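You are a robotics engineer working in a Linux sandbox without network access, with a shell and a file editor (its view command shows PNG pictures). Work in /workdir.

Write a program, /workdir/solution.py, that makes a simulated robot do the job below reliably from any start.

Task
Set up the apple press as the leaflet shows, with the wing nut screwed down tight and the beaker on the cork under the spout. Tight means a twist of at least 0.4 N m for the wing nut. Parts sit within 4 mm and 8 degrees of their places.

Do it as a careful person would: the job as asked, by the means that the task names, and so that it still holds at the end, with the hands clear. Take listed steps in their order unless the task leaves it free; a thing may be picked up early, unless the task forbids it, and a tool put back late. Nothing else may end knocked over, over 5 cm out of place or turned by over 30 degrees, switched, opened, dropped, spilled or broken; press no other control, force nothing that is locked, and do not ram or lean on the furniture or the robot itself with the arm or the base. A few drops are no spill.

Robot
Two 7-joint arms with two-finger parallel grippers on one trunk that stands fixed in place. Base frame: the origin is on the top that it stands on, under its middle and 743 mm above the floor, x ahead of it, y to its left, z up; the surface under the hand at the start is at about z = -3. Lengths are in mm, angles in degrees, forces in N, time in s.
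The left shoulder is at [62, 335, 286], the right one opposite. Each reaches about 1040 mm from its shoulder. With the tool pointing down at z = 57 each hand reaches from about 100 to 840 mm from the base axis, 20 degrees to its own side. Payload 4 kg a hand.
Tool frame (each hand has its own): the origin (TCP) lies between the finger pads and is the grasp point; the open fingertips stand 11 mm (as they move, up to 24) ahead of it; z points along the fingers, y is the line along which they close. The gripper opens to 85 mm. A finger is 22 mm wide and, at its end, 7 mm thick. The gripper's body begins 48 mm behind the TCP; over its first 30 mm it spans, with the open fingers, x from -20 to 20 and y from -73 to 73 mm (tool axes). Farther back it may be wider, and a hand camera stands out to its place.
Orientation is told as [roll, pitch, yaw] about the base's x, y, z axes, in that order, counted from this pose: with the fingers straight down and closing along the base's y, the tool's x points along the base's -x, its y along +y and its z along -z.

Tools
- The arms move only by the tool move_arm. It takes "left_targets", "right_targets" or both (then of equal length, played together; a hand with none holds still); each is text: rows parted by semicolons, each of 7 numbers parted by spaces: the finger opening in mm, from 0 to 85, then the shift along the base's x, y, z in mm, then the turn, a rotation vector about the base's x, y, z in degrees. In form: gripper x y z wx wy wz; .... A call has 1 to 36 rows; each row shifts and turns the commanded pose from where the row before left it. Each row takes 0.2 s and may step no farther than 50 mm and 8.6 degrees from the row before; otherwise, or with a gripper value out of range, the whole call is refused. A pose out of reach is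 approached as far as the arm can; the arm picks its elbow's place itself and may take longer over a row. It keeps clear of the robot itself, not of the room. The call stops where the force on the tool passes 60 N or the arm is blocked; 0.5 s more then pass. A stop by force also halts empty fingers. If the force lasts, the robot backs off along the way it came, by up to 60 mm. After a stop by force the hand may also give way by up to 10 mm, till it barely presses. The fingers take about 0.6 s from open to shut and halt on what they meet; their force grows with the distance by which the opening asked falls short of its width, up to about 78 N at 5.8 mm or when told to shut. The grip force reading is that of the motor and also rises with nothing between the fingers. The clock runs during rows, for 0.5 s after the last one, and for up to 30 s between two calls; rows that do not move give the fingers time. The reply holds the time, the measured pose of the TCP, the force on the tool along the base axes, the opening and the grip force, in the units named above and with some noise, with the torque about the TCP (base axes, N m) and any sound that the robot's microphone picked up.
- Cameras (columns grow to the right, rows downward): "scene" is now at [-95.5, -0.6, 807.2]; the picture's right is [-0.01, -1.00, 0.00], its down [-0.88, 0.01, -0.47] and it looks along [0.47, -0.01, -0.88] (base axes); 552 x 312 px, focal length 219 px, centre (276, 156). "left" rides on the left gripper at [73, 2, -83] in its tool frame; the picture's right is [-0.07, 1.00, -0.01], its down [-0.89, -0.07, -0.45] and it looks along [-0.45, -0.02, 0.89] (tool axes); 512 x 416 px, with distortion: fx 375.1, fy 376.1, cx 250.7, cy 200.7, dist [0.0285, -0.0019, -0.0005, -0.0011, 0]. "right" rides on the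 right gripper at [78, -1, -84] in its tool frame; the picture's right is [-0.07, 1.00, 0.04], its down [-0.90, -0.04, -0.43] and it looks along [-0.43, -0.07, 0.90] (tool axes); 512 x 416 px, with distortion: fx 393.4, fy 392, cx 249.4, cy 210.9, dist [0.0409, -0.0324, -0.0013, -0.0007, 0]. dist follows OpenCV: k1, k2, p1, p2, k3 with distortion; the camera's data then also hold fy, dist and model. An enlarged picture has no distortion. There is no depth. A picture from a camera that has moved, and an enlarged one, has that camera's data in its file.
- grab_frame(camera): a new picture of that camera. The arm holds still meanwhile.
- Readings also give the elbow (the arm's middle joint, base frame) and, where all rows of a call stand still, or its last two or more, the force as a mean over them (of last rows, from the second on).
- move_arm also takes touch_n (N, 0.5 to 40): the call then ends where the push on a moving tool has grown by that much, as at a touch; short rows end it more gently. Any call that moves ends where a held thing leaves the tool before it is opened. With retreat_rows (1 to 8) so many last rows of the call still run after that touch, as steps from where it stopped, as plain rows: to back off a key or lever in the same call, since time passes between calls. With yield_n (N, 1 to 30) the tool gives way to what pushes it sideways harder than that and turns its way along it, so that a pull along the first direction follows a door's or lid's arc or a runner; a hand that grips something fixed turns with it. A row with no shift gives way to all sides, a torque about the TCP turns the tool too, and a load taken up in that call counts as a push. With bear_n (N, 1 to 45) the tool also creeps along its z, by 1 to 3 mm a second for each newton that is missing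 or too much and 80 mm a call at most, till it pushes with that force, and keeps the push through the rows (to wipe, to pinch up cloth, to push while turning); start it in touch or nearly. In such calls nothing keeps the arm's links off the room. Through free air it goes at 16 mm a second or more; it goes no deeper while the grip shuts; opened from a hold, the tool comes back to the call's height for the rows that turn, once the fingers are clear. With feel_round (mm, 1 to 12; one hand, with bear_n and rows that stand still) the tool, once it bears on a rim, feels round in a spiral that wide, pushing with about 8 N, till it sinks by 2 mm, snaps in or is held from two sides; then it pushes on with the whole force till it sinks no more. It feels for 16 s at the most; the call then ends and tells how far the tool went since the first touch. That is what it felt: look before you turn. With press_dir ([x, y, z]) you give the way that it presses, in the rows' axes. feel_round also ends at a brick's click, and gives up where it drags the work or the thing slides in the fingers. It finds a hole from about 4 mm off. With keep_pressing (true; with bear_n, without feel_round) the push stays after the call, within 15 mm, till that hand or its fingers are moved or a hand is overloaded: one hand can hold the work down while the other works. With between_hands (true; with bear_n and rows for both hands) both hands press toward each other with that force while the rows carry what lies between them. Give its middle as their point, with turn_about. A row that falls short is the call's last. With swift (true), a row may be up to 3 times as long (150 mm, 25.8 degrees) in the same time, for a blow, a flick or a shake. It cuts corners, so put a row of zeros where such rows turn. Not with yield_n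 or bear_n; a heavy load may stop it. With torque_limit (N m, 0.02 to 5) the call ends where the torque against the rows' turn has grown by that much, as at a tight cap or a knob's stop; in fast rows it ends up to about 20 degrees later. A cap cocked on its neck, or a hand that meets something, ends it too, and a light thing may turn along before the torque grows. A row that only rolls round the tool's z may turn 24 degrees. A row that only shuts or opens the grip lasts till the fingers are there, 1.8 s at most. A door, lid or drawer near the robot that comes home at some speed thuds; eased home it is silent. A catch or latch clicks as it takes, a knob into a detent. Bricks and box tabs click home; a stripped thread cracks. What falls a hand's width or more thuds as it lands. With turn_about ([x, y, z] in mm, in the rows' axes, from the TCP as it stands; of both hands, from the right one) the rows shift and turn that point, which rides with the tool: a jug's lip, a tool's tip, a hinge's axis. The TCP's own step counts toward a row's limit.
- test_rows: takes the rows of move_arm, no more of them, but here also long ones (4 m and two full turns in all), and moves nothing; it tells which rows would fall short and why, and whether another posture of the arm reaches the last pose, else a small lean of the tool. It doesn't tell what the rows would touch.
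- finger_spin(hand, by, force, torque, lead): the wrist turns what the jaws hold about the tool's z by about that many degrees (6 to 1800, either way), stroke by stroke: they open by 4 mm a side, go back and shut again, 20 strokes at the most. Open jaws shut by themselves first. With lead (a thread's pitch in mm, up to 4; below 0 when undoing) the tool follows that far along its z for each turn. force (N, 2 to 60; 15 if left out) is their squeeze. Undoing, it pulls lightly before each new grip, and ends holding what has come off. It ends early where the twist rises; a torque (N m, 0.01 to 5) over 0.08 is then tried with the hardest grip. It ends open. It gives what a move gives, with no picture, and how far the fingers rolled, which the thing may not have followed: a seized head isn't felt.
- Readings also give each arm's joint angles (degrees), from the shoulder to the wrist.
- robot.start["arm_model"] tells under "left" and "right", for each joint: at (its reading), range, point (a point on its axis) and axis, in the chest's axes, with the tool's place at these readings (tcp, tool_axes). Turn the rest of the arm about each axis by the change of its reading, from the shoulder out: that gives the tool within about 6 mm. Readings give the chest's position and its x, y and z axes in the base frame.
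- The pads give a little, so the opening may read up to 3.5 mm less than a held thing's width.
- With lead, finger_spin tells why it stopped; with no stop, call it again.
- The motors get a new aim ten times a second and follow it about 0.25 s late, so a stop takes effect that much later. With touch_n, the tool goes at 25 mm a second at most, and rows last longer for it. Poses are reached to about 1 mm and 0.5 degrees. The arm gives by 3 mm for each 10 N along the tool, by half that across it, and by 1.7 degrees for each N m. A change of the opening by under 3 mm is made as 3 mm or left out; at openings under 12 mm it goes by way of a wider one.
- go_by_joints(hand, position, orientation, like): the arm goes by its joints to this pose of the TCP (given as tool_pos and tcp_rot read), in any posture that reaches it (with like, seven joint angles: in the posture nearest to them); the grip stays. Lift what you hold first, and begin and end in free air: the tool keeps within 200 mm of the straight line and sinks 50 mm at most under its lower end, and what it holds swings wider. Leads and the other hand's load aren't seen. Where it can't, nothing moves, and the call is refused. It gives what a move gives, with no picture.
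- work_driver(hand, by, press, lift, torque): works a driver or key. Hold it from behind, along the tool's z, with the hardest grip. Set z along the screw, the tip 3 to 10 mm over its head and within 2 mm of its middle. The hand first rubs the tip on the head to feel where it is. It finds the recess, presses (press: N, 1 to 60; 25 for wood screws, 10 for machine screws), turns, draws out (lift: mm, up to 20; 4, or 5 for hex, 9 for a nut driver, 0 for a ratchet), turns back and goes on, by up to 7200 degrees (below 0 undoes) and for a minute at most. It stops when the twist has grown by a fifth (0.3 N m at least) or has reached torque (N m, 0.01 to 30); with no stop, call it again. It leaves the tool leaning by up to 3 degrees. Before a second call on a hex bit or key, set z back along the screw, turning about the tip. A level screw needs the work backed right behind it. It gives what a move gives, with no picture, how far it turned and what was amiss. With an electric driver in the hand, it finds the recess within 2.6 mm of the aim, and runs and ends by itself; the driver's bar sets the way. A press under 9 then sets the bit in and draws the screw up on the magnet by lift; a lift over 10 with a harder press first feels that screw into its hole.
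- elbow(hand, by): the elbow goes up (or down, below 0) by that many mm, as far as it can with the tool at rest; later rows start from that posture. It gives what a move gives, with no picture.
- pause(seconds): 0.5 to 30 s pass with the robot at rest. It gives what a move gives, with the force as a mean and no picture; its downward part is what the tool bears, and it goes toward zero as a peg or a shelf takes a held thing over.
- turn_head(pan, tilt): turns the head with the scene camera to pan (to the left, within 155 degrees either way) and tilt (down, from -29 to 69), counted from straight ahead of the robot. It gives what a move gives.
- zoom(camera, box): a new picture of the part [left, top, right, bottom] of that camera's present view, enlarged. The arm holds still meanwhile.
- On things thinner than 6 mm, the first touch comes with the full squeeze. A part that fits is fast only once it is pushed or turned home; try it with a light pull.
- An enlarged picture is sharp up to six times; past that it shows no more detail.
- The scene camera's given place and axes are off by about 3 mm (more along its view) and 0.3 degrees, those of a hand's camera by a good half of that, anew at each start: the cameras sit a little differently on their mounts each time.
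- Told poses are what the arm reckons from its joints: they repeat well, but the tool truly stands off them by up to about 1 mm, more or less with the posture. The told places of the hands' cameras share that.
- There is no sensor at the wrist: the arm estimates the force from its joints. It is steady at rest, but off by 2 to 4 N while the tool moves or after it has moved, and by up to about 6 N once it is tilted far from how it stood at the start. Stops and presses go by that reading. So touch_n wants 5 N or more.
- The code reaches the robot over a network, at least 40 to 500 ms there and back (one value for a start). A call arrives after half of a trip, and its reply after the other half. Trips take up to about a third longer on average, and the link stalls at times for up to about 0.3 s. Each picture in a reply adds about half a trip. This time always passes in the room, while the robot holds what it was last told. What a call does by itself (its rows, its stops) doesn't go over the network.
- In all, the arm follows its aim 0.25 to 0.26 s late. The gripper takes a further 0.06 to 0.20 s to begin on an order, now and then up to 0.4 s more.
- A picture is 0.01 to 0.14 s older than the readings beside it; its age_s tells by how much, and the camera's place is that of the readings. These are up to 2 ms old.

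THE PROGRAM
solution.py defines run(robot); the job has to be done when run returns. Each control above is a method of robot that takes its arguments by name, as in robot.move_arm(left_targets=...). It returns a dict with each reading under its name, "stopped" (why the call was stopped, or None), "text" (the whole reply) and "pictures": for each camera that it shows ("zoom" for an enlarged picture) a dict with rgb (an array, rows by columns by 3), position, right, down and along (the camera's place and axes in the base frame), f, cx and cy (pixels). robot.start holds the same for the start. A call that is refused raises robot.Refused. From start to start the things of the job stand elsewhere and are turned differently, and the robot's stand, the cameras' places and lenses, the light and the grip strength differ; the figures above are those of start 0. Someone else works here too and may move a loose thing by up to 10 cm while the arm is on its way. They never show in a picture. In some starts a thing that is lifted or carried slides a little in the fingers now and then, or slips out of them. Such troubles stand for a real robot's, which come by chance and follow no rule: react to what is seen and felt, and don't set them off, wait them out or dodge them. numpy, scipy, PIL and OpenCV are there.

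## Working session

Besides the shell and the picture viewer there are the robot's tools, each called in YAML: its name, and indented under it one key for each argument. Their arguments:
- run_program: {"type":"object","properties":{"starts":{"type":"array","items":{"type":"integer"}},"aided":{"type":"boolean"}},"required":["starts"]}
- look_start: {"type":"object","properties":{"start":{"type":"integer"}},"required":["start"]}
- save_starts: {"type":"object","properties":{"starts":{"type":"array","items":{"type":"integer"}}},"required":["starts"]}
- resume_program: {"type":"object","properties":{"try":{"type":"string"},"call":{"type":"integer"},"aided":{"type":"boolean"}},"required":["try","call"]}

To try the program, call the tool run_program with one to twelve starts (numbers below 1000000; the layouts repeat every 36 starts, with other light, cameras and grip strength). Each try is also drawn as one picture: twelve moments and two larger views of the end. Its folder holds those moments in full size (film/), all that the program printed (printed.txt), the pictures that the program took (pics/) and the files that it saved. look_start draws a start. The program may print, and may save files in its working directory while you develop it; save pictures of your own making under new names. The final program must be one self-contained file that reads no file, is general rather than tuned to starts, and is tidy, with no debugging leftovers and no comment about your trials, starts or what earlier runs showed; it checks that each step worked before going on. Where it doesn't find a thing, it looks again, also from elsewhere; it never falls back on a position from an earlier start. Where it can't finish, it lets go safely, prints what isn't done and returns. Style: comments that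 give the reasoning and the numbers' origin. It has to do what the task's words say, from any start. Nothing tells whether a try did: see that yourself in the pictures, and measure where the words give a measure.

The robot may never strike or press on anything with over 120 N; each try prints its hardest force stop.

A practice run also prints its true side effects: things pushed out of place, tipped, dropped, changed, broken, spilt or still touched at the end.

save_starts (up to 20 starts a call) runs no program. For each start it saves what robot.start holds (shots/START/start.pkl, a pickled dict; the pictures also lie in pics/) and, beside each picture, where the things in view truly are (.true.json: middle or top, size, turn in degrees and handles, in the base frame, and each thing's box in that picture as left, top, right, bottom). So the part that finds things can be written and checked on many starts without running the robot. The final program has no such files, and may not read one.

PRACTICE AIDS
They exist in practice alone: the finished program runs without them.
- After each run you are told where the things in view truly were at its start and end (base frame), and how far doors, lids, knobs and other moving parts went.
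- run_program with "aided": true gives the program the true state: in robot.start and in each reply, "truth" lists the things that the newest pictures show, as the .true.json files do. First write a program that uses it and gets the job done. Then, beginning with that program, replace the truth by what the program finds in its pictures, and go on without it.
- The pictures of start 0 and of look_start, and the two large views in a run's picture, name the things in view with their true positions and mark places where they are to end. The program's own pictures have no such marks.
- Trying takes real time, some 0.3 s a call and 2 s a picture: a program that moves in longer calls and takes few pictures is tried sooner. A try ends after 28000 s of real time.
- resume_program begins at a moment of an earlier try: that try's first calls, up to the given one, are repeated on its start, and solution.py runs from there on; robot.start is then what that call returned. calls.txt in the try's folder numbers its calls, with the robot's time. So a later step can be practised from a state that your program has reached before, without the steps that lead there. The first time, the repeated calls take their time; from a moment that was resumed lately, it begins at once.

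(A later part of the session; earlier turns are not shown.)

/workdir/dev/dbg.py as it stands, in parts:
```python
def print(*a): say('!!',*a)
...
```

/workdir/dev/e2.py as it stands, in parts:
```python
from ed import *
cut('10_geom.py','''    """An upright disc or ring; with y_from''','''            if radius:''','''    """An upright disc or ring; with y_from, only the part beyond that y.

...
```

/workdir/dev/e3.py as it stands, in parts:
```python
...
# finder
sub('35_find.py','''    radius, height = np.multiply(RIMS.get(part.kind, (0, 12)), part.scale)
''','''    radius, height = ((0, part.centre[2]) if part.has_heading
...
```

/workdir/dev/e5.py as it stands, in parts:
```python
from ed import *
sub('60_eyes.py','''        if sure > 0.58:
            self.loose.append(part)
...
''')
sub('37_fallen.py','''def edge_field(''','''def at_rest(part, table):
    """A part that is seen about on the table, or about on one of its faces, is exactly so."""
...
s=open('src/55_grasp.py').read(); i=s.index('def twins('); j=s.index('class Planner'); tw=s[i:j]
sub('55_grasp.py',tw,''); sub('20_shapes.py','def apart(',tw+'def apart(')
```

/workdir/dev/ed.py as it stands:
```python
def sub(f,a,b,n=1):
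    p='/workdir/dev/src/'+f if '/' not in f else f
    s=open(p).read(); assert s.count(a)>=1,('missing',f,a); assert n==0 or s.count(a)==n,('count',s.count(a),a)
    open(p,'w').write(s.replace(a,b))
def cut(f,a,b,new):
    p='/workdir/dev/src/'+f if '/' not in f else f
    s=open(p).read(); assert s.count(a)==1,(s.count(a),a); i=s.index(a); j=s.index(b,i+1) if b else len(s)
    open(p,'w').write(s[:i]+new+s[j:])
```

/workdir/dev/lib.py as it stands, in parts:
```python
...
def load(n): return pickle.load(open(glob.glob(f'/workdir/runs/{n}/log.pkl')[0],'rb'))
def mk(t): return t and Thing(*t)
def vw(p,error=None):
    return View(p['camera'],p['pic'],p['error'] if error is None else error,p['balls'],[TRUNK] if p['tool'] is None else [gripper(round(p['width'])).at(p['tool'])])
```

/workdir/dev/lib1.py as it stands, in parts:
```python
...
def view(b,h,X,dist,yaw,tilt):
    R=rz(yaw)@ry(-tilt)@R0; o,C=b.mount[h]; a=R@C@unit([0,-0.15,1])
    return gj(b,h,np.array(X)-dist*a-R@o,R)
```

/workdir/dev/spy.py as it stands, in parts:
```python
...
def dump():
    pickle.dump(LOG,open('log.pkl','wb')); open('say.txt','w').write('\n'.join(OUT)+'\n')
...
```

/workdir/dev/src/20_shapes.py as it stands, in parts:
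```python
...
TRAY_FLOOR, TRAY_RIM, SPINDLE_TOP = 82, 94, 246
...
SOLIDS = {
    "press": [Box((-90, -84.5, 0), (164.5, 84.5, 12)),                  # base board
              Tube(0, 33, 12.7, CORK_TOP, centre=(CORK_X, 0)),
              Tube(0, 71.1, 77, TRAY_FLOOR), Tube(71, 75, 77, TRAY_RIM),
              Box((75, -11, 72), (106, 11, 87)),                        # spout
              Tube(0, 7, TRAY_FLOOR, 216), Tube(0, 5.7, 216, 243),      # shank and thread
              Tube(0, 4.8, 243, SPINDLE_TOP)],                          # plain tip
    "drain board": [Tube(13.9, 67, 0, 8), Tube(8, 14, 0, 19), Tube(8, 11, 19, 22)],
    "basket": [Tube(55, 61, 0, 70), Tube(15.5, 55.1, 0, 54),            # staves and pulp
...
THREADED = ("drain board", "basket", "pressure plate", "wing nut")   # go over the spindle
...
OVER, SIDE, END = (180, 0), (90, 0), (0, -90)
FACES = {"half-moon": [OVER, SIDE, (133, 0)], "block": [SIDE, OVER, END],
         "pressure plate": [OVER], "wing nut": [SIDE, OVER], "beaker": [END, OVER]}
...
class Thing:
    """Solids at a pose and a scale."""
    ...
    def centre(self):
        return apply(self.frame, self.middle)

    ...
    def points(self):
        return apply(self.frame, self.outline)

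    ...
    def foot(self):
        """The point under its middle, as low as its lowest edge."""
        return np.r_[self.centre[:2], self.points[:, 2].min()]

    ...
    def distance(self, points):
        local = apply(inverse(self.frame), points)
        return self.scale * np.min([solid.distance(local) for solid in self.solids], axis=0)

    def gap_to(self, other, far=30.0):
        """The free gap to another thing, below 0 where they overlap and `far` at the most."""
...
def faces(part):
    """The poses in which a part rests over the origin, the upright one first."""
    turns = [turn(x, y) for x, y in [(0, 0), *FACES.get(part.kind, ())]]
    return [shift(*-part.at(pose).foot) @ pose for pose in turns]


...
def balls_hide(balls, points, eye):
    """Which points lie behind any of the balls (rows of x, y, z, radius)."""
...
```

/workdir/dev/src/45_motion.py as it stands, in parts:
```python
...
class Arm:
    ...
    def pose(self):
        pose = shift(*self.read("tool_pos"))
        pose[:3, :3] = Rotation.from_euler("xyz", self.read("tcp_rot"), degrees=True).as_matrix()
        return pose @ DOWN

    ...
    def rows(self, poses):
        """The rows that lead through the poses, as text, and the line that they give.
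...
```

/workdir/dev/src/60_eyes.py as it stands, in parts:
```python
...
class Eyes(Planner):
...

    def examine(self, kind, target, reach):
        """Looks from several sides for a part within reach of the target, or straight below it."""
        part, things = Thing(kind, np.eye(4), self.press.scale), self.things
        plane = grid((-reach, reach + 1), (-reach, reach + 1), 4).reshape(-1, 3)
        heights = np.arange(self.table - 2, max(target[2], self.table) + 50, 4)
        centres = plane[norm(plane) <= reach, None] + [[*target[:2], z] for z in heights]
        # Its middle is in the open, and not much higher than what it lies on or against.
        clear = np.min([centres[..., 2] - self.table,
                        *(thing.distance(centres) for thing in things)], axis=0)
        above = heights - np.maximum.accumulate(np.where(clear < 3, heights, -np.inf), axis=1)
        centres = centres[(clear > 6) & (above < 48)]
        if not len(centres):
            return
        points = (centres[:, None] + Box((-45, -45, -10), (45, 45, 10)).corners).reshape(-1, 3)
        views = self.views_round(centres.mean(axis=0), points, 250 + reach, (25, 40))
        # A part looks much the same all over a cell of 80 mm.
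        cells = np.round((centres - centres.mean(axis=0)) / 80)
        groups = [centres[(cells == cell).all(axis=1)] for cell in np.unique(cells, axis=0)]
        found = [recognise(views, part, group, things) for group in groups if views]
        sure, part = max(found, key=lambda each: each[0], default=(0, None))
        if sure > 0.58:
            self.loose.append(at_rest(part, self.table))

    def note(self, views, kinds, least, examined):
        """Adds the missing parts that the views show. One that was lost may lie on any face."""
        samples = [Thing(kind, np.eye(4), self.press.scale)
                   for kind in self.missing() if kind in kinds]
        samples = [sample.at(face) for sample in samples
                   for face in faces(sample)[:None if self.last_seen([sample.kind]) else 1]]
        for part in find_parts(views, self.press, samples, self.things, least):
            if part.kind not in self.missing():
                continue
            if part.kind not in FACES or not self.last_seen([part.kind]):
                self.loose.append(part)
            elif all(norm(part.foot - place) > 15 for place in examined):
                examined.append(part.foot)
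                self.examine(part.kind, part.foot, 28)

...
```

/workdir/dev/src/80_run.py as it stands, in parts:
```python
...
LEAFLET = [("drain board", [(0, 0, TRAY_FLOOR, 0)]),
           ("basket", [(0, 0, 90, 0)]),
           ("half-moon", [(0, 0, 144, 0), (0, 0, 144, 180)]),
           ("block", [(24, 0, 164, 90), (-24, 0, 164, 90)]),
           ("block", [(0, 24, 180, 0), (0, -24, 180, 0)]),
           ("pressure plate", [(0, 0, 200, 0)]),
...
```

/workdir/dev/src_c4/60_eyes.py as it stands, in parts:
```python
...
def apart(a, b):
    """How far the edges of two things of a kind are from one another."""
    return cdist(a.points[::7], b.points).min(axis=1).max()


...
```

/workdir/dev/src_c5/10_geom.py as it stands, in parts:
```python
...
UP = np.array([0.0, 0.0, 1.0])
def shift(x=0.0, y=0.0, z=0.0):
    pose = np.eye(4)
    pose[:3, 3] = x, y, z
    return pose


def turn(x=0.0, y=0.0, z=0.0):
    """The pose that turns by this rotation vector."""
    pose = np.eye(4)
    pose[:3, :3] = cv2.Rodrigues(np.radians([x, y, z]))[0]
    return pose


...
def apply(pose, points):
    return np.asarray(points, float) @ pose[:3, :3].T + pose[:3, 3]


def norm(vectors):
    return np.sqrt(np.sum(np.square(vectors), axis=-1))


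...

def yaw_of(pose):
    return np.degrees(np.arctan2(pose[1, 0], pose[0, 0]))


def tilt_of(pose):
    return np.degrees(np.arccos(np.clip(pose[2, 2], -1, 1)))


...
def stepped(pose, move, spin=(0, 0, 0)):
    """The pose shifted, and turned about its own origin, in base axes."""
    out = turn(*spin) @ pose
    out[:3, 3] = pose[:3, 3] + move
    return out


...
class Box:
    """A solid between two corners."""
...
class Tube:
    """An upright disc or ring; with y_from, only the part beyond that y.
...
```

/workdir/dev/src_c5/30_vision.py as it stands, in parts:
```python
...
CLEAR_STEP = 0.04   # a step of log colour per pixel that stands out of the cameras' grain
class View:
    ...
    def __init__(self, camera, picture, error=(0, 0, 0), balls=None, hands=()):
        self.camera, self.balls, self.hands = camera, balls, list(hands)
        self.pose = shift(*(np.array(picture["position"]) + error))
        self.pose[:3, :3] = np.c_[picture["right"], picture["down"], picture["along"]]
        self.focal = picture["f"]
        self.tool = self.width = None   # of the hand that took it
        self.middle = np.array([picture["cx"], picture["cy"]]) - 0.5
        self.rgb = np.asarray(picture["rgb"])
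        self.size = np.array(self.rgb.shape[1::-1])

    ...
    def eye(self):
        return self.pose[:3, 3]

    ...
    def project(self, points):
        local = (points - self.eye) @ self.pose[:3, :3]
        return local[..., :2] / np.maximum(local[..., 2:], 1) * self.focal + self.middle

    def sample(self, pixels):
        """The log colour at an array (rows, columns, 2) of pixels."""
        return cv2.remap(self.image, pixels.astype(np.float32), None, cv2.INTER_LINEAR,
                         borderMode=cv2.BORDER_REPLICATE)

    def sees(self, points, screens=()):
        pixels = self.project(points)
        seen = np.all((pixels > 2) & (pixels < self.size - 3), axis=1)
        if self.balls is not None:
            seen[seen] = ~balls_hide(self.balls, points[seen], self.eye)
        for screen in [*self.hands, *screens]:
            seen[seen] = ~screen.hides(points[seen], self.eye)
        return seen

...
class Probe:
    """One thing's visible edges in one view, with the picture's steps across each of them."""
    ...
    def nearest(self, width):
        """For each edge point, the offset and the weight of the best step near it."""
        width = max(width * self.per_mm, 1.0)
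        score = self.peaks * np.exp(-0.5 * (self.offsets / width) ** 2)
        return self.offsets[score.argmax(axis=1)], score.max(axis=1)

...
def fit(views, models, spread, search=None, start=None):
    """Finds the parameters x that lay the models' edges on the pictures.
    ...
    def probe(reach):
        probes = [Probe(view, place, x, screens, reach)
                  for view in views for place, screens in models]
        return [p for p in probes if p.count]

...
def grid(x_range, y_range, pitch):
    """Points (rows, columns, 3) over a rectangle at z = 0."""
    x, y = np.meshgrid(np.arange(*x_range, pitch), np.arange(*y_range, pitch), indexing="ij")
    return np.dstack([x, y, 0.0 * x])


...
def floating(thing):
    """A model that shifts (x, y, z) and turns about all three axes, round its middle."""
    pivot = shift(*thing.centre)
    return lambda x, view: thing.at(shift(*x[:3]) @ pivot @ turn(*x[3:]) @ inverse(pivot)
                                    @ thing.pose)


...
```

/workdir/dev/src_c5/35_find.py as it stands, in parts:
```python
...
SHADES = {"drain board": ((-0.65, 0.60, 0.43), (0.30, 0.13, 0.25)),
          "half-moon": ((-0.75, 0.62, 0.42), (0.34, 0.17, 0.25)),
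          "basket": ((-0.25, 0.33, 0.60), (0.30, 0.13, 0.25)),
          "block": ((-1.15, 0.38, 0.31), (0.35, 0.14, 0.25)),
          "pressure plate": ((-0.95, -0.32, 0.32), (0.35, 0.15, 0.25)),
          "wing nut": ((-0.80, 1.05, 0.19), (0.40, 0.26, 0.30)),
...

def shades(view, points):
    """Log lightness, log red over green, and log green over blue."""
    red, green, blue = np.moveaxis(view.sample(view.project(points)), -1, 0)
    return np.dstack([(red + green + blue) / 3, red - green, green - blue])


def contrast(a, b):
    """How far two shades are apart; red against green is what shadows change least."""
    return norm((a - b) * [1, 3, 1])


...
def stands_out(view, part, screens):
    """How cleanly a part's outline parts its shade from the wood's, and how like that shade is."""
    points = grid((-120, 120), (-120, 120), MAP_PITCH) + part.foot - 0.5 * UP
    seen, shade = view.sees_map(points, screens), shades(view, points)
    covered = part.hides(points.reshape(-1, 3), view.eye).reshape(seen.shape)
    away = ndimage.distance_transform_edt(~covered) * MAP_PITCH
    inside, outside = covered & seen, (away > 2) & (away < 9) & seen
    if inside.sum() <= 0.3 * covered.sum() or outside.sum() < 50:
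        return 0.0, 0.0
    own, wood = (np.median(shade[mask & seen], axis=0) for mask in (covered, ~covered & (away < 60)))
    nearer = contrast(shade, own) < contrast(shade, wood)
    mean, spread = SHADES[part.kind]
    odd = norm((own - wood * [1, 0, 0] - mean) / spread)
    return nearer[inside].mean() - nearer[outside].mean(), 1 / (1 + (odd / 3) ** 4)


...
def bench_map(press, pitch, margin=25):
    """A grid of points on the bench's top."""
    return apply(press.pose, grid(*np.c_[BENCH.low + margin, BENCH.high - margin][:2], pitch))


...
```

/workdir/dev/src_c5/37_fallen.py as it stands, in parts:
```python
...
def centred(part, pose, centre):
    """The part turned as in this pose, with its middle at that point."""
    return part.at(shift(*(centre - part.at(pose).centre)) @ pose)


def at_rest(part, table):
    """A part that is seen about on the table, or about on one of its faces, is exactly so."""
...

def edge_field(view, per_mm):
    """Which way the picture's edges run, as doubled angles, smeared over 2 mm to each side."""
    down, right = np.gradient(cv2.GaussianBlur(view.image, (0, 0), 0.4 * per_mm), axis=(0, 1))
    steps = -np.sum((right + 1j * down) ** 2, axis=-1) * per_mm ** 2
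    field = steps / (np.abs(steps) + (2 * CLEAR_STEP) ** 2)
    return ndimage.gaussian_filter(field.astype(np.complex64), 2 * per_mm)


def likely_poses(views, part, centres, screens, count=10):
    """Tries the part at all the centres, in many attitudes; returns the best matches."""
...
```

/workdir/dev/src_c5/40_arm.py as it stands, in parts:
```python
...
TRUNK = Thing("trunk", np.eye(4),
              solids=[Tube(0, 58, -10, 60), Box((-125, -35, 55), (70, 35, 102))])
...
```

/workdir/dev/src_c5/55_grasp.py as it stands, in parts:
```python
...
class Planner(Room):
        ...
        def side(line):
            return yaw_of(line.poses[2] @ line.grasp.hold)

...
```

View /workdir/dev/v.png

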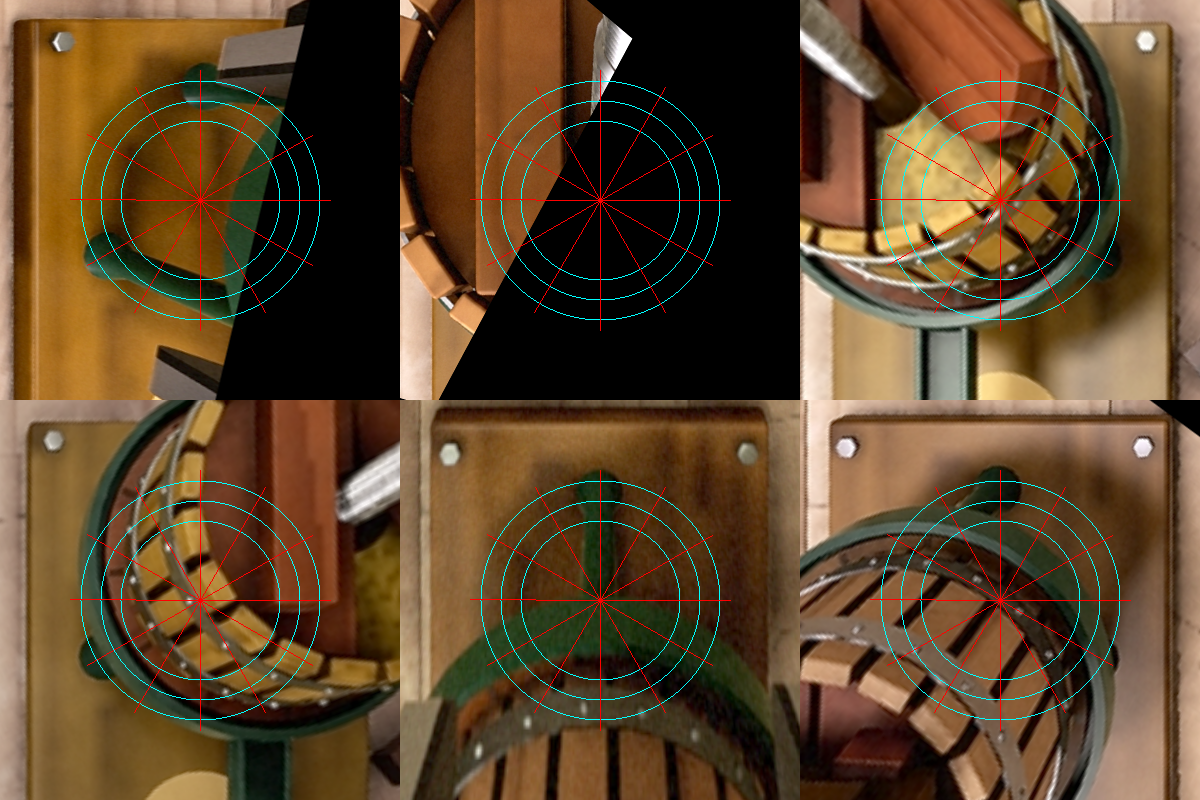

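```bash
cd /workdir/dev; export OMP_NUM_THREADS=1 OPENBLAS_NUM_THREADS=1; python3 - <<'E'
from ed import *
sub('20_shapes.py','''              Tube(0, 4.8, 243, SPINDLE_TOP)],                          # plain tip
''','''              Tube(0, 4.8, 243, SPINDLE_TOP),                           # plain tip
              *(Tube(0, 7.5, 12, 77, centre=at, rings=[(11, 12)])       # legs, with wider feet
                for at in ((-55, 0), (27.5, 47.6), (27.5, -47.6)))],
''')
sub('20_shapes.py','[OVER, SIDE, (133, 0)]','[OVER, SIDE, (133, 0), (-90, 0)]')
sub('30_vision.py','''        self.tool = self.width = None   # of the hand that took it
''','''        self.tool = self.width = None   # of the hand that took it
        self.ignored = None             # marks pixels that are not to count
''')
sub('30_vision.py','''        if self.balls is not None:
            seen[seen] = ~balls_hide(self.balls, points[seen], self.eye)
''','''        if self.ignored is not None:
            seen[seen] = self.ignored[tuple(pixels[seen].round().astype(int).T[::-1])] == 0
        if self.balls is not None:
            seen[seen] = ~balls_hide(self.balls, points[seen], self.eye)
''')
sub('37_fallen.py','''def edge_field(view, per_mm):''','''def unexplained(view, things):
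    """The view without the edges of these things, so that they cannot pass for a part's."""
    rest = copy.copy(view)
    rest.ignored = np.zeros(view.size[::-1], np.uint8)
    for thing in things:
        edges = thing.edges(view.eye)
        edges = edges[view.sees(apply(thing.frame, edges[:, :3]), things)]
        if len(edges) and thing.kind in SOLIDS:
            ends = apply(thing.frame, edges[:, None, :3] + edges[:, None, 3:] * [[-3], [3]])
            width = 3 * view.focal / np.median(norm(ends - view.eye))
            cv2.polylines(rest.ignored, np.int32(view.project(ends).round()), False, 1, round(width))
    return rest


def edge_field(view, per_mm):''')
sub('37_fallen.py','''    field = steps / (np.abs(steps) + (2 * CLEAR_STEP) ** 2)
''','''    field = steps / (np.abs(steps) + (2 * CLEAR_STEP) ** 2) * (view.ignored == 0)
''')
E
cat > t17.py <<'E'
from lib import *
def setup(c):
    P=c['P']; press=mk(P[0]['press']); table=press.pose[2,3]
    things=[TRUNK,press]+[mk(t) for t in P[0]['loose']+P[0]['fitted']]
    return press,table,things,[vw(p) for p in P]
def centres_of(c,table,things):
    reach,target=c['reach'],c['target']
    plane = grid((-reach, reach + 1), (-reach, reach + 1), 4).reshape(-1, 3)
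    heights = np.arange(table - 2, max(target[2], table) + 50, 4)
    centres = plane[norm(plane) <= reach, None] + [[*target[:2], z] for z in heights]
    clear = np.min([centres[..., 2] - table,*(thing.distance(centres) for thing in things)], axis=0)
    if c['kind'] in THREADED: clear[(norm((centres-things[1].pose[:3,3])[...,:2])<5)&(centres[...,2]>table+150)]=7
    above = heights - np.maximum.accumulate(np.where(clear < 3, heights, -np.inf), axis=1)
    return centres[(clear > 6) & ((above < 48)|(clear==7))]
class Both:
    def __init__(s,v,u): s.v,s.u=v,u
    def __getattr__(s,n): return getattr(s.v if n=='sees' else s.u,n)
if __name__=='__main__':
  C=pickle.load(open('c33.pkl','rb')); R={}
  for n,c in enumerate(C):
    if n%2!=int(sys.argv[1]) or n in(5,6,33,34,40,41,43,58,59,60,61,65): continue
    t0=time.time(); press,table,things,V=setup(c); U=[unexplained(v,things) for v in V]
    centres=centres_of(c,table,things); cells=np.round((centres-centres.mean(axis=0))/80)
    part=Thing(c['kind'],np.eye(4),press.scale); out=[]
    for cell in np.unique(cells,axis=0):
        g=centres[(cells==cell).all(axis=1)]
        for rank,th in enumerate(likely_poses([Both(v,u) for v,u in zip(V,U)],part,g,things,10 if c['reach']<50 else 6)):
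            for reach in (3,1.5):
                m=floating(th); r=fit(U,[(m,things)],reach*np.array([1,1,1,2,2,2])); th=m(r.x,None)
            out.append((tuple(cell),rank,th.pose))
    R[n]=out; print(n,len(out),'%.0fs'%(time.time()-t0),end='; ',flush=True)
    pickle.dump(R,open('cand%s.pkl'%sys.argv[1],'wb'))
E
(python3 t17.py 0 > o0.txt 2>&1 &) ; timeout 570 python3 t17.py 1 > o1.txt 2>&1; cat o0.txt o1.txt
```

```text
0 222 75s; 2 240 81s; 4 66 22s; 8 10 2s; 10 10 2s; 12 66 33s; 14 210 72s; 16 10 4s; 18 10 4s; 20 10 4s; 22 234 78s; 24 222 73s; 26 10 2s; 28 10 4s; 30 10 3s; 32 222 70s; 36 10 2s; 1 10 3s; 3 66 33s; 7 210 74s; 9 222 72s; 11 210 72s; 13 10 2s; 15 246 84s; 17 246 78s; 19 10 4s; 21 10 4s; 23 10 3s; 25 10 3s; 27 10 4s; 29 10 3s; 31 246 78s; 35 10 3s; 
```

```bash
cd /workdir/dev; export OMP_NUM_THREADS=1 OPENBLAS_NUM_THREADS=1; cp cand1.pkl cand1a.pkl; sed 's/if n%2!=int(sys.argv\[1\]) or/if n%2!=int(sys.argv[1]) or n<37 or/' t17.py > t17b.py; python3 t17b.py 1 > o1.txt 2>&1; cat o0.txt | tail -c 150; pgrep -f t17.py
cat > t19.py <<'E'
from t17 import *
def feats(V,U,th,things,table):
    m=floating(th); ws=[];ns=[];sh=[];own=[]
    for v,u in zip(V,U):
        p=Probe(u,m,np.zeros(6),things,6)
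        sh.append(p.share)
        if not p.count: continue
        ws.append(p.nearest(0.6)[1]); o=p.offsets.copy(); nn=[]
        for d in (-5,-4,-3,3,4,5): p.offsets=o-d*p.per_mm; nn.append(p.nearest(0.6)[1])
        ns.append(np.mean(nn,axis=0))
        P=p.points; rng=np.random.default_rng(0); mid=P[rng.integers(len(P),size=(400,3))].mean(axis=1); mid=mid[(th.distance(mid)<0.3)]
        mid=mid[v.sees(mid,things)]
        B=bench_map(things[1],15).reshape(-1,3); B=B[v.sees(B,things+[th])]
        if len(mid) and len(B)>5: own.append(shades(v,mid[None])[0]-np.median(shades(v,B[None])[0],axis=0)*[1,0,0])
    if not ws: return [0,0,0,0,0,0,0,0]
    w,n=np.concatenate(ws),np.concatenate(ns); own=np.vstack(own) if own else np.zeros((1,3))
    mean,spread=SHADES[th.kind]; med=np.median(own,axis=0)
    gap=min(th.foot[2]-table,*(th.gap_to(t) for t in things))
    return [w.mean(),n.mean(),np.mean(sh),gap,norm((med-mean)/spread),np.mean(np.abs(own[:,1]-med[1])<.12),(med[1]-mean[1])/spread[1],(med[0]-mean[0])/spread[0]]
if __name__=='__main__':
  C=pickle.load(open('c33.pkl','rb')); R={}
  for f in sorted(glob.glob('cand*.pkl')): R.update(pickle.load(open(f,'rb')))
  F={}
  for n in sorted(R):
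    if n%2!=int(sys.argv[1]): continue
    c=C[n]; press,table,things,V=setup(c); U=[unexplained(v,things) for v in V]; rows=[]
    for cell,rank,pose in R[n]:
        th=Thing(c['kind'],pose,press.scale)
        d=min([norm(th.centre-t['centre'])+abs(tilt_of(pose)-t['tilt'])/5*(c['kind']!='block') for t in c['true']]+[999])
        rows.append([d,rank,*feats(V,U,th,things,table),th.centre[2]-table,tilt_of(pose)])
    F[n]=(c['kind'],len(V),np.array(rows))
  pickle.dump(F,open('feat%s.pkl'%sys.argv[1],'wb'))
E
```

```text
s; 32 222 70s; 36 10 2s; 38 228 75s; 42 10 3s; 44 10 4s; 46 66 36s; 48 10 3s; 50 10 4s; 52 10 3s; 54 10 1s; 56 10 3s; 62 10 3s; 64 66 34s; 66 66 20s; 
```

```bash
cd /workdir/dev; export OMP_NUM_THREADS=1 OPENBLAS_NUM_THREADS=1; (python3 t19.py 0 &) ; python3 t19.py 1; sleep 20; cat > t20.py <<'E'
import pickle,numpy as np
np.set_printoptions(suppress=True,precision=2,linewidth=170)
F={**pickle.load(open('feat0.pkl','rb')),**pickle.load(open('feat1.pkl','rb'))}
f=lambda r:'d%3.0f r%d s%.2f n%.2f sh%.2f g%4.1f odd%.1f u%.1f'%(min(r[0],99),*r[1:8])
def score(A): return (A[:,2]-A[:,3])/(1-A[:,3])*np.sqrt(A[:,4])
for n in sorted(F):
    k,nv,A=F[n]; s=score(A); t=A[:,0]<6; fa=A[:,0]>15
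    a=np.argmax(np.where(t,s,-9)); b=np.argmax(np.where(fa,s,-9))
    print('%2d'%n,k[:2],nv,('%.2f '%s[a]+f(A[a]) if t.any() else '(%2.0f)'%min(99,A[:,0].min())).ljust(53),'|','%.2f '%s[b]+f(A[b])[8:] if fa.any() else '')
E
python3 t20.py
```

```text
 0 ha 3 (23)                                                  | 0.27 s0.52 n0.21 sh0.48 g-39.8 odd3.8 u1.0
 1 bl 3 0.84 d  1 r0 s0.88 n0.28 sh1.00 g-0.2 odd0.5 u0.8     | 0.20 s0.41 n0.27 sh1.00 g-7.7 odd0.6 u0.9
 2 pr 3 (43)                                                  | 0.32 s0.60 n0.17 sh0.38 g-29.2 odd4.3 u1.0
 3 pr 3 (99)                                                  | 0.28 s0.42 n0.15 sh0.78 g-0.8 odd4.5 u0.8
 4 pr 2 (99)                                                  | 0.38 s0.51 n0.20 sh1.00 g-20.1 odd4.5 u1.0
 7 pr 3 (37)                                                  | 0.31 s0.55 n0.21 sh0.52 g-3.6 odd4.2 u0.8
 8 ha 2 0.89 d  2 r1 s0.92 n0.32 sh1.00 g-1.8 odd0.5 u0.9     | 0.45 s0.63 n0.32 sh1.00 g-3.1 odd0.3 u0.9
 9 ha 3 (15)                                                  | 0.31 s0.58 n0.32 sh0.67 g-6.0 odd0.9 u0.9
10 ha 2 (99)                                                  | 0.28 s0.41 n0.18 sh1.00 g-12.9 odd2.6 u0.8
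11 ha 3 0.63 d  1 r1 s0.89 n0.37 sh0.56 g-1.1 odd0.4 u0.9     | 0.32 s0.60 n0.31 sh0.58 g-3.0 odd0.3 u0.8
12 ha 3 (99)                                                  | 0.22 s0.37 n0.19 sh0.90 g-6.7 odd4.0 u1.0
13 ha 2 (99)                                                  | 0.33 s0.45 n0.18 sh1.00 g-9.4 odd3.4 u1.0
14 ha 3 0.57 d  1 r1 s0.83 n0.36 sh0.63 g-1.0 odd0.4 u0.9     | 0.30 s0.57 n0.23 sh0.46 g-40.7 odd3.7 u1.0
15 ha 3 (25)                                                  | 0.37 s0.63 n0.33 sh0.67 g-9.0 odd1.5 u0.8
16 wi 3 0.71 d  2 r3 s0.79 n0.27 sh1.00 g-0.1 odd1.0 u0.4     | 0.50 s0.66 n0.32 sh1.00 g-3.5 odd1.0 u0.4
17 ha 3 0.45 d  2 r2 s0.81 n0.32 sh0.39 g-0.1 odd0.9 u0.6     | 0.28 s0.63 n0.37 sh0.47 g-7.6 odd0.8 u0.5
18 ha 3 0.60 d  2 r3 s0.71 n0.27 sh1.00 g 0.1 odd1.0 u0.8     | 0.26 s0.46 n0.27 sh1.00 g-12.6 odd1.1 u0.8
19 ha 3 0.18 d  5 r7 s0.45 n0.33 sh1.00 g 0.1 odd0.9 u0.9     | 0.22 s0.47 n0.32 sh1.00 g 2.5 odd0.9 u0.8
20 ha 3 0.34 d  5 r2 s0.53 n0.30 sh1.00 g-1.6 odd1.0 u1.0     | 0.25 s0.47 n0.30 sh1.00 g-24.5 odd1.1 u0.9
21 ha 3 0.44 d  4 r4 s0.63 n0.34 sh1.00 g 0.0 odd1.0 u1.0     | 0.22 s0.47 n0.32 sh1.00 g-44.8 odd1.0 u0.9
22 ha 3 (99)                                                  | 0.25 s0.47 n0.20 sh0.56 g-0.5 odd2.9 u0.8
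23 ha 2 (99)                                                  | 0.40 s0.54 n0.20 sh0.85 g 1.9 odd1.5 u0.7
24 ha 3 (99)                                                  | 0.25 s0.46 n0.22 sh0.63 g-1.2 odd2.7 u0.9
25 ha 2 (99)                                                  | 0.39 s0.54 n0.19 sh0.81 g 2.4 odd1.6 u0.7
26 ha 2 (99)                                                  | 0.29 s0.43 n0.19 sh1.00 g-6.6 odd2.7 u0.9
27 ha 3 (10)                                                  | 0.33 s0.53 n0.30 sh1.00 g-15.5 odd0.9 u0.8
28 ha 3 0.49 d  2 r0 s0.66 n0.33 sh1.00 g-0.2 odd1.1 u0.9     | 0.37 s0.59 n0.35 sh1.00 g-12.6 odd1.0 u0.9
29 ha 2 0.79 d  1 r1 s0.85 n0.27 sh1.00 g-0.1 odd1.2 u0.8     | 0.49 s0.61 n0.23 sh1.00 g14.1 odd1.0 u1.0
30 bl 3 0.78 d  1 r1 s0.83 n0.22 sh1.00 g-0.2 odd1.1 u0.7     | 
31 pr 3 (31)                                                  | 0.31 s0.56 n0.24 sh0.55 g-7.3 odd3.9 u0.6
32 pr 3 (25)                                                  | 0.31 s0.57 n0.25 sh0.52 g-25.3 odd4.1 u1.0
35 ha 3 0.50 d  2 r8 s0.65 n0.30 sh1.00 g-1.1 odd1.4 u1.0     | 0.46 s0.63 n0.31 sh1.00 g-13.9 odd1.4 u1.0
36 ha 2 0.61 d  1 r1 s0.77 n0.27 sh0.81 g-2.4 odd1.2 u0.9     | 0.29 s0.52 n0.30 sh0.87 g-4.2 odd1.5 u0.9
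37 ha 3 (99)                                                  | 0.32 s0.56 n0.19 sh0.52 g-16.3 odd3.5 u0.6
38 ha 3 0.56 d  1 r0 s0.80 n0.27 sh0.59 g 0.1 odd1.1 u0.9     | 0.24 s0.54 n0.27 sh0.43 g-5.8 odd3.2 u1.0
39 bl 3 0.34 d  1 r0 s0.63 n0.31 sh0.55 g-2.4 odd0.6 u0.5     | 0.34 s0.52 n0.22 sh0.83 g11.1 odd3.0 u0.9
42 bl 3 0.70 d  1 r5 s0.78 n0.27 sh1.00 g-1.2 odd0.5 u0.7     | 0.19 s0.39 n0.24 sh1.00 g-20.1 odd0.7 u0.8
44 ha 3 0.77 d  1 r0 s0.85 n0.29 sh0.97 g-0.6 odd1.0 u1.0     | 0.44 s0.58 n0.25 sh0.98 g14.0 odd1.0 u1.0
45 bl 3 (99)                                                  | 0.51 s0.66 n0.15 sh0.70 g-22.0 odd3.0 u1.0
46 bl 3 (99)                                                  | 0.44 s0.61 n0.23 sh0.78 g-5.7 odd3.6 u1.0
47 bl 3 (99)                                                  | 0.26 s0.37 n0.13 sh0.92 g30.0 odd3.6 u0.9
48 bl 3 0.76 d  2 r4 s0.82 n0.24 sh1.00 g-0.1 odd1.6 u0.8     | 
49 bl 3 0.79 d  1 r9 s0.85 n0.30 sh1.00 g-0.7 odd1.3 u0.9     | 
50 ha 3 0.68 d  1 r1 s0.79 n0.36 sh1.00 g-0.1 odd0.7 u0.9     | 0.31 s0.57 n0.37 sh1.00 g-7.2 odd0.6 u0.8
51 ha 3 0.52 d  0 r0 s0.80 n0.37 sh0.59 g-1.2 odd0.4 u0.8     | 0.26 s0.58 n0.39 sh0.63 g-10.1 odd0.4 u0.7
52 bl 3 (99)                                                  | 0.30 s0.53 n0.27 sh0.73 g-1.8 odd2.2 u0.6
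53 bl 3 0.51 d  1 r0 s0.79 n0.36 sh0.58 g-4.1 odd1.2 u0.5     | 0.36 s0.63 n0.29 sh0.55 g 0.1 odd3.9 u1.0
54 bl 1 (99)                                                  | 0.65 s0.80 n0.32 sh0.85 g-23.2 odd2.9 u0.8
55 bl 3 0.76 d  1 r3 s0.84 n0.35 sh1.00 g-0.4 odd0.8 u0.7     | 
56 bl 3 (99)                                                  | 0.23 s0.37 n0.17 sh1.00 g-18.0 odd3.5 u1.0
57 bl 3 0.63 d  3 r1 s0.77 n0.37 sh1.00 g-0.6 odd1.3 u0.7     | 
62 bl 3 (99)                                                  | 0.19 s0.34 n0.18 sh1.00 g 2.3 odd3.4 u1.0
63 bl 2 (99)                                                  | 0.62 s0.71 n0.23 sh1.00 g-4.0 odd3.0 u1.0
64 bl 3 (99)                                                  | 0.31 s0.54 n0.21 sh0.55 g15.6 odd3.1 u0.7
66 bl 2 (99)                                                  | 0.43 s0.57 n0.25 sh1.00 g 3.3 odd2.9 u1.0
67 bl 3 (99)                                                  | 0.32 s0.51 n0.25 sh0.86 g13.5 odd2.7 u0.9
```

```bash
cd /workdir/dev; export OMP_NUM_THREADS=1 OPENBLAS_NUM_THREADS=1; python3 - <<'E'
from ed import *
cut('37_fallen.py','def unexplained(','','''def unexplained(view, things):
    """The view without the edges of these things, so that they cannot pass for a part's."""
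    rest = copy.copy(view)
    rest.ignored = np.zeros(view.size[::-1], np.uint8)
    for thing in things:
        edges = thing.edges(view.eye)
        edges = edges[view.sees(apply(thing.frame, edges[:, :3]), things)]
        if len(edges) and thing.kind in SOLIDS:
            ends = apply(thing.frame, edges[:, None, :3] + edges[:, None, 3:] * [[-3], [3]])
            width = int(3 * view.focal / np.median(norm(ends - view.eye))) + 1
            cv2.polylines(rest.ignored, np.int32(view.project(ends).round()), False, 1, width)
    return rest


def edge_field(view, per_mm):
    """Which way the picture's edges run, as doubled angles, smeared over 2 mm to each side."""
    down, right = np.gradient(cv2.GaussianBlur(view.image, (0, 0), 0.4 * per_mm), axis=(0, 1))
    steps = -np.sum((right + 1j * down) ** 2, axis=-1) * per_mm ** 2
    field = steps / (np.abs(steps) + (2 * CLEAR_STEP) ** 2) * (view.ignored == 0)
    return cv2.GaussianBlur(np.float32(np.dstack([field.real, field.imag])), (0, 0), 2 * per_mm)


class Scrutiny:
    """The search for one part in a few pictures, among the things that are known."""

    def __init__(self, views, part, press, things):
        self.views, self.part, self.things, self.table = views, part, things, press.pose[2, 3]
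        self.rests = [unexplained(view, things) for view in views]
        bench = bench_map(press, 15).reshape(-1, 3)
        seen = [bench[view.sees(bench, things)] for view in views]
        self.woods = [np.median(shades(view, (points if len(points) else bench)[None])[0], axis=0)
                      for view, points in zip(views, seen)]

    def plausible(self, centres):
        """The centres round which the part's colour shows wherever they are in sight."""
        votes = np.zeros(len(centres))
        for view, wood in zip(self.views, self.woods):
            like = np.float32(oddness(self.part.kind, shade_of(view.image), wood) < 2.7)
            size = int(24 * view.focal / norm(centres.mean(axis=0) - view.eye))
            seen = view.sees(centres, self.things)
            columns, rows = view.project(centres[seen]).astype(int).T
            votes[seen] += np.where(cv2.blur(like, (size, size))[rows, columns] > 0.4, 1, -3)
        return centres[votes >= 2]

    def match(self, attitudes, centres, fields):
        """For each attitude, its best score at any of the centres, and the part at that one."""
        middle = centres.mean(axis=0)
        things = [centred(self.part, pose, middle) for pose in attitudes]
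        scores = np.zeros((len(things), len(centres)))
        for view, field in zip(self.views, fields):
            seen = view.sees(centres, self.things)
            at = np.float32(view.project(centres))[:, None]
            size = np.float32(norm(middle - view.eye) / norm(centres - view.eye))[:, None, None]
            for score, thing in zip(scores, things):
                edges = thing.edges(view.eye)
                edges = edges[np.linspace(0, len(edges) - 1, 40).astype(int)]
                pixels = view.project(apply(thing.frame, edges[:, :3]))
                ahead = view.project(apply(thing.frame, edges[:, :3] + edges[:, 3:]))
                angles = 2 * np.arctan2(*(ahead - pixels).T[::-1])
                found = cv2.remap(field, at + size * np.float32(pixels - view.project(middle)),
                                  None, cv2.INTER_NEAREST).reshape(len(at), -1)
                score += seen * (found @ np.float32(np.c_[np.cos(angles), np.sin(angles)]).ravel())
        return [(score.max(), centred(thing, thing.pose, centres[score.argmax()]))
                for score, thing in zip(scores, things)]

    def likely(self, centres, fields):
        """Tries the part in many attitudes, then near the best; returns ten that differ."""
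        random = np.random.default_rng(0)
        attitudes = [turn(z=yaw) @ face for face in faces(self.part) for yaw in range(0, 360, 6)]
        attitudes += [turn(*spin) for spin in Rotation.random(700, 0).as_rotvec(degrees=True)]
        for _ in range(2):
            best = []
            for _, thing in sorted(self.match(attitudes, centres, fields), key=first)[:-300:-1]:
                if len(best) < 10 and all(apart(thing, other) > 7 for other in best):
                    best.append(thing)
            attitudes = [turn(*random.normal(0, spread, 3)) @ thing.pose
                         for thing in best for spread in np.linspace(0, 20, 50)]
        return best

    def refined(self, thing, *reaches):
        """How many of the pictures' edges the part explains near this pose, and how it lies."""
        for reach in reaches:
            model = floating(thing)
            result = fit(self.rests, [(model, self.things)], reach * np.array([1, 1, 1, 2, 2, 2]))
            thing = model(result.x, None)
        sunk = -min(thing.foot[2] - self.table, *(thing.gap_to(other) for other in self.things))
        count = sum(probe.count for probe in result.probes) * (sunk < 6)
        return (result.support - 0.4) * count * self.likeness(thing), thing, result

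    def likeness(self, thing):
        """How much the colour within the thing's outline is the part's, from 0 to 1."""
        points = np.random.default_rng(0).choice(thing.points, (600, 3)).mean(axis=1)
        points = points[np.argsort(thing.distance(points))[:150]]
        odd = np.concatenate([oddness(thing.kind, shades(view, points[None])[0], wood)
                              [view.sees(points, self.things)]
                              for view, wood in zip(self.views, self.woods)])
        return 1 / (1 + (np.median(odd) / 2.6) ** 6) if len(odd) else 0.0

    def recognise(self, centres, guesses):
        """How sure it is (0 to 1) that the part is at a guess or near a centre, and its pose."""
        centres, tries = self.plausible(centres), [self.part.at(pose) for pose in guesses]
        if len(centres):
            middle = centres.mean(axis=0)
            fields = [edge_field(rest, rest.focal / norm(middle - rest.eye)) for rest in self.rests]
            cells = np.round((centres - middle) / 80)   # a part looks the same all over a cell
            for cell in np.unique(cells, axis=0):
                tries += self.likely(centres[(cells == cell).all(axis=1)], fields)
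        found = sorted((self.refined(thing, 3, 1.5) for thing in tries), key=first)[-2:]
        # The coarse search hardly tells a part's ends and sides apart, so all of them are tried.
        found += [self.refined(centred(thing, thing.pose @ turn(x=roll), thing.centre), 2, 1)
                  for _, thing, _ in found for roll in (0, 90, 180, 270)]
        explained, thing, result = max(found, key=first, default=(0, None, None))
        if explained <= 0:
            return 0.0, None
        # By chance alone, 0.3 of any edge finds support.
        in_sight = sum(probe.share for probe in result.probes) / len(self.views)
        return (result.support - 0.3) / 0.7 * np.sqrt(in_sight) * self.likeness(thing), thing
''')
cut('35_find.py','def shades(view, points):','def contrast','''def shade_of(colours):
    """Log lightness, log red over green, and log green over blue."""
    red, green, blue = np.moveaxis(colours, -1, 0)
    return np.dstack([(red + green + blue) / 3, red - green, green - blue])


def shades(view, points):
    return shade_of(view.sample(view.project(points)))


def oddness(kind, shade, wood):
    """By how many spreads a shade differs from that of this kind of part."""
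    mean, spread = SHADES[kind]
    return norm((shade - wood * [1, 0, 0] - mean) / spread)


''')
sub('35_find.py','''    mean, spread = SHADES[part.kind]
    odd = norm((own - wood * [1, 0, 0] - mean) / spread)
''','''    odd = oddness(part.kind, own, wood)
''')
cut('60_eyes.py','    def examine(','    def note(','''    def examine(self, kind, target, reach, seats=()):
        """Looks from several sides for a part within reach of the target."""
        plane = grid((-reach, reach + 1), (-reach, reach + 1), 4).reshape(-1, 3)
        heights = np.arange(self.table - 2, target[2] + 50, 4)
        centres = plane[norm(plane) <= reach, None] + [[*target[:2], z] for z in heights]
        # Its middle is in the open, and not much higher than what it lies on or against.
        clear = np.min([centres[..., 2] - self.table,
                        *(thing.distance(centres) for thing in self.things)], axis=0)
        centres = centres[(clear > 6) & (clear < 45) & (heights > target[2] - reach)]
        points = target + Box((-1, -1, -0.3), (1, 1, 0.7)).corners * (reach + 45)
        views = self.views_round(target + 20 * UP, points, 250 + reach, (25, 40))
        if len(centres) and len(views) > 1:
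            # Over its seat, it may have got caught on the spindle.
            guesses = [stepped(seat, z * UP) for seat in seats for z in range(0, 33, 8)]
            scrutiny = Scrutiny(views, Thing(kind, np.eye(4), self.press.scale),
                                self.press, self.things)
            sure, part = scrutiny.recognise(centres, guesses)
            if sure > 0.38:
                self.loose.append(at_rest(part, self.table))

''')
sub('10_geom.py','def yaw_of(pose):','''def first(items):
    return items[0]


def yaw_of(pose):''')
E
grep -n "\bfirst\b" src/*.py | grep -v '#\|"""' | cut -c1-140
cat > t21.py <<'E'
from lib import *
class M(Eyes):
    things=None
    def __init__(s,c):
        P=c['P']; s.press=mk(P[0]['press']); s.things=[TRUNK,s.press]+[mk(t) for t in P[0]['loose']+P[0]['fitted']]; s.V=[vw(p) for p in P]; s.loose=[]; s.nf=len(P[0]['fitted'])
    def views_round(s,*a): return s.V
S=[]; _r=Scrutiny.recognise; _p=Scrutiny.plausible
def rec(s,*a): r=_r(s,*a); S.append(r); return r
def pl(s,c): r=_p(s,c); S.append((len(c),r)); return r
Scrutiny.recognise=rec; Scrutiny.plausible=pl
if __name__=='__main__':
  C=pickle.load(open(sys.argv[1],'rb')); sel=[int(a) for a in sys.argv[3:]]
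  for n,c in enumerate(C):
    if (n not in sel) if sel else n%2!=int(sys.argv[2]): continue
    if sys.argv[1]=='c33.pkl' and n in(3,4,5,6,12,33,34,40,41,43,58,59,60,61,65,63,66,67): continue
    t0=time.time(); m=M(c); S.clear(); k=c['kind']; target,reach,seats=c['target'],c['reach'],()
    if target[2]>100:
        pl_=[p for kk,p in LEAFLET if kk==k][1 if k=='block' and m.nf>=6 else 0]; seats=[m.press.pose@shift(*np.multiply(p[:3],m.press.scale))@turn(z=p[3]) for p in pl_]
        target,reach=np.mean(seats,axis=0)[:3,3],80
    m.examine(k,target,reach,seats)
    if not S: print(n,'no views'); continue
    (n0,cc),(sure,th)=S; T=[t for t in c['true'] if norm((t['centre']-target)[:2])<reach+15]
    e=min([(norm(th.centre-t['centre']),t['tilt']) for t in T]+[(999,0)]) if th else (999,0)
    near=min([norm(cc-t['centre']).min(initial=999) for t in T]+[999])
    ok=(sure>.38)==bool(T) and (not T or e[0]<5)
    print('%2d'%n,k[:2],reach,'true' if T else 'none','%d/%d near %.0f'%(len(cc),n0,near),'sure %.2f d %.0f tilt %d/%.0f'%(sure,*e,tilt_of(th.pose) if th else 0),'%.0fs'%(time.time()-t0),'' if ok else '<<<',flush=True)
E
(python3 t21.py c33.pkl 0 > o0.txt 2>&1 &) ; timeout 560 python3 t21.py c33.pkl 1 > o1.txt 2>&1; sleep 10; sort -n o0.txt o1.txt
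```

```text
src/10_geom.py:50:def first(items):
src/30_vision.py:121:    `search` comes first, because an edge easily locks on to its neighbour; least squares
src/37_fallen.py:98:            for _, thing in sorted(self.match(attitudes, centres, fields), key=first)[:-300:-1]:
src/37_fallen.py:133:        found = sorted((self.refined(thing, 3, 1.5) for thing in tries), key=first)[-2:]
src/37_fallen.py:137:        explained, thing, result = max(found, key=first, default=(0, None, None))
src/45_motion.py:84:        for first in range(0, len(poses), MAX_ROWS):
src/45_motion.py:85:            motion = np.array(poses[first:first + MAX_ROWS]) @ inverse(self.aim)
src/50_plan.py:127:    def courses(self, arm, lines, first=None, last=None, without=None):
src/50_plan.py:130:        The lines begin and end in free air, holding `first` and `last`.
src/50_plan.py:144:            gaps = self.gaps(arm, postures, (last if k else first) if end else None,
src/55_grasp.py:181:        courses = self.courses(arm, lines, first=held)
src/55_grasp.py:303:                     for a, b in itertools.product(self.courses(giver, gives, first=held),
src/60_eyes.py:128:        first, second = self.handiest(target)
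src/60_eyes.py:129:        higher = self.feel_cork(first) or self.feel_cork(second) or 0
 0 ha 80 true 4384/20399 near 2 sure 0.50 d 1 tilt 0/0 60s 
 1 bl 28 true 617/1341 near 2 sure 0.83 d 1 tilt 0/1 4s 
 2 pr 80 true 591/24133 near 14 sure 0.41 d 1 tilt 0/0 6s 
 7 pr 80 true 824/24112 near 14 sure 0.42 d 1 tilt 0/0 9s 
 8 ha 28 true 806/1341 near 2 sure 0.89 d 2 tilt 0/0 3s 
 9 ha 80 true 3873/21600 near 2 sure 0.61 d 1 tilt 121/121 30s 
10 ha 28 none 155/1341 near 999 sure 0.15 d 999 tilt 0/53 3s 
11 ha 80 true 3731/21600 near 2 sure 0.37 d 3 tilt 121/145 33s <<<
13 ha 28 none 235/1341 near 999 sure 0.08 d 999 tilt 0/130 3s 
14 ha 80 true 3179/21592 near 2 sure 0.60 d 1 tilt 121/121 32s 
15 ha 80 true 3278/15948 near 2 sure 0.46 d 1 tilt 0/1 30s 
16 wi 28 true 379/1341 near 3 sure 0.70 d 2 tilt 0/1 4s 
17 ha 80 true 3600/16692 near 3 sure 0.35 d 1 tilt 0/1 39s <<<
18 ha 28 true 1031/1341 near 2 sure 0.57 d 2 tilt 0/0 5s 
19 ha 28 true 1129/1341 near 3 sure 0.78 d 1 tilt 91/91 5s 
20 ha 28 true 762/1341 near 2 sure 0.79 d 1 tilt 91/92 5s 
21 ha 28 true 1212/1341 near 2 sure 0.79 d 1 tilt 91/92 5s 
22 ha 80 none 3117/15272 near 999 sure 0.17 d 999 tilt 0/172 39s 
23 ha 28 none 893/1473 near 999 sure 0.24 d 999 tilt 0/89 3s 
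24 ha 80 none 4140/15272 near 999 sure 0.08 d 999 tilt 0/119 46s 
25 ha 28 none 1362/1431 near 999 sure 0.19 d 999 tilt 0/106 4s 
26 ha 28 none 0/1341 near 999 sure 0.00 d 999 tilt 0/0 0s 
27 ha 28 true 1147/1341 near 2 sure 0.81 d 1 tilt 91/92 6s 
28 ha 28 true 1147/1341 near 2 sure 0.50 d 2 tilt 0/1 5s 
29 ha 28 true 1257/1341 near 2 sure 0.76 d 1 tilt 180/179 4s 
30 bl 28 true 783/1341 near 1 sure 0.70 d 1 tilt 90/90 4s 
31 pr 80 true 1141/22807 near 13 sure 0.44 d 1 tilt 0/1 12s 
32 pr 80 true 1709/22807 near 13 sure 0.48 d 1 tilt 0/1 10s 
35 ha 28 true 784/1341 near 2 sure 0.49 d 1 tilt 0/3 5s 
36 ha 28 true 993/1316 near 2 sure 0.58 d 1 tilt 90/90 3s 
37 ha 80 none 962/20324 near 999 sure 0.30 d 999 tilt 0/82 45s 
38 ha 80 true 6644/21399 near 2 sure 0.53 d 1 tilt 0/0 69s 
39 bl 80 true 6444/20260 near 2 sure 0.34 d 1 tilt 0/2 66s <<<
42 bl 28 true 753/1341 near 3 sure 0.68 d 1 tilt 180/178 5s 
44 ha 28 true 1395/1412 near 2 sure 0.75 d 1 tilt 180/179 7s 
45 bl 120 none 2462/28305 near 999 sure 0.26 d 999 tilt 0/47 16s 
46 bl 120 none 268/31905 near 999 sure 0.12 d 999 tilt 0/15 14s 
47 bl 28 none 0/1403 near 999 sure 0.00 d 999 tilt 0/0 0s 
48 bl 28 true 207/1341 near 4 sure 0.68 d 1 tilt 0/1 4s 
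49 bl 28 true 639/1341 near 2 sure 0.76 d 1 tilt 90/91 4s 
50 ha 28 true 1165/1341 near 2 sure 0.71 d 1 tilt 0/0 6s 
51 ha 80 true 5088/14920 near 3 sure 0.27 d 8 tilt 0/7 44s <<<
52 bl 28 none 8/1445 near 999 sure 0.00 d 999 tilt 0/0 4s 
53 bl 80 true 6224/16897 near 1 sure 0.48 d 1 tilt 0/1 60s 
54 no views
55 bl 28 true 794/1341 near 2 sure 0.73 d 1 tilt 0/0 4s 
56 bl 28 none 0/1341 near 999 sure 0.00 d 999 tilt 0/0 0s 
57 bl 28 true 332/1341 near 7 sure 0.58 d 6 tilt 0/2 4s <<<
62 bl 28 none 0/1341 near 999 sure 0.00 d 999 tilt 0/0 0s 
64 bl 120 none 5136/34284 near 999 sure 0.17 d 999 tilt 0/6 37s 
```

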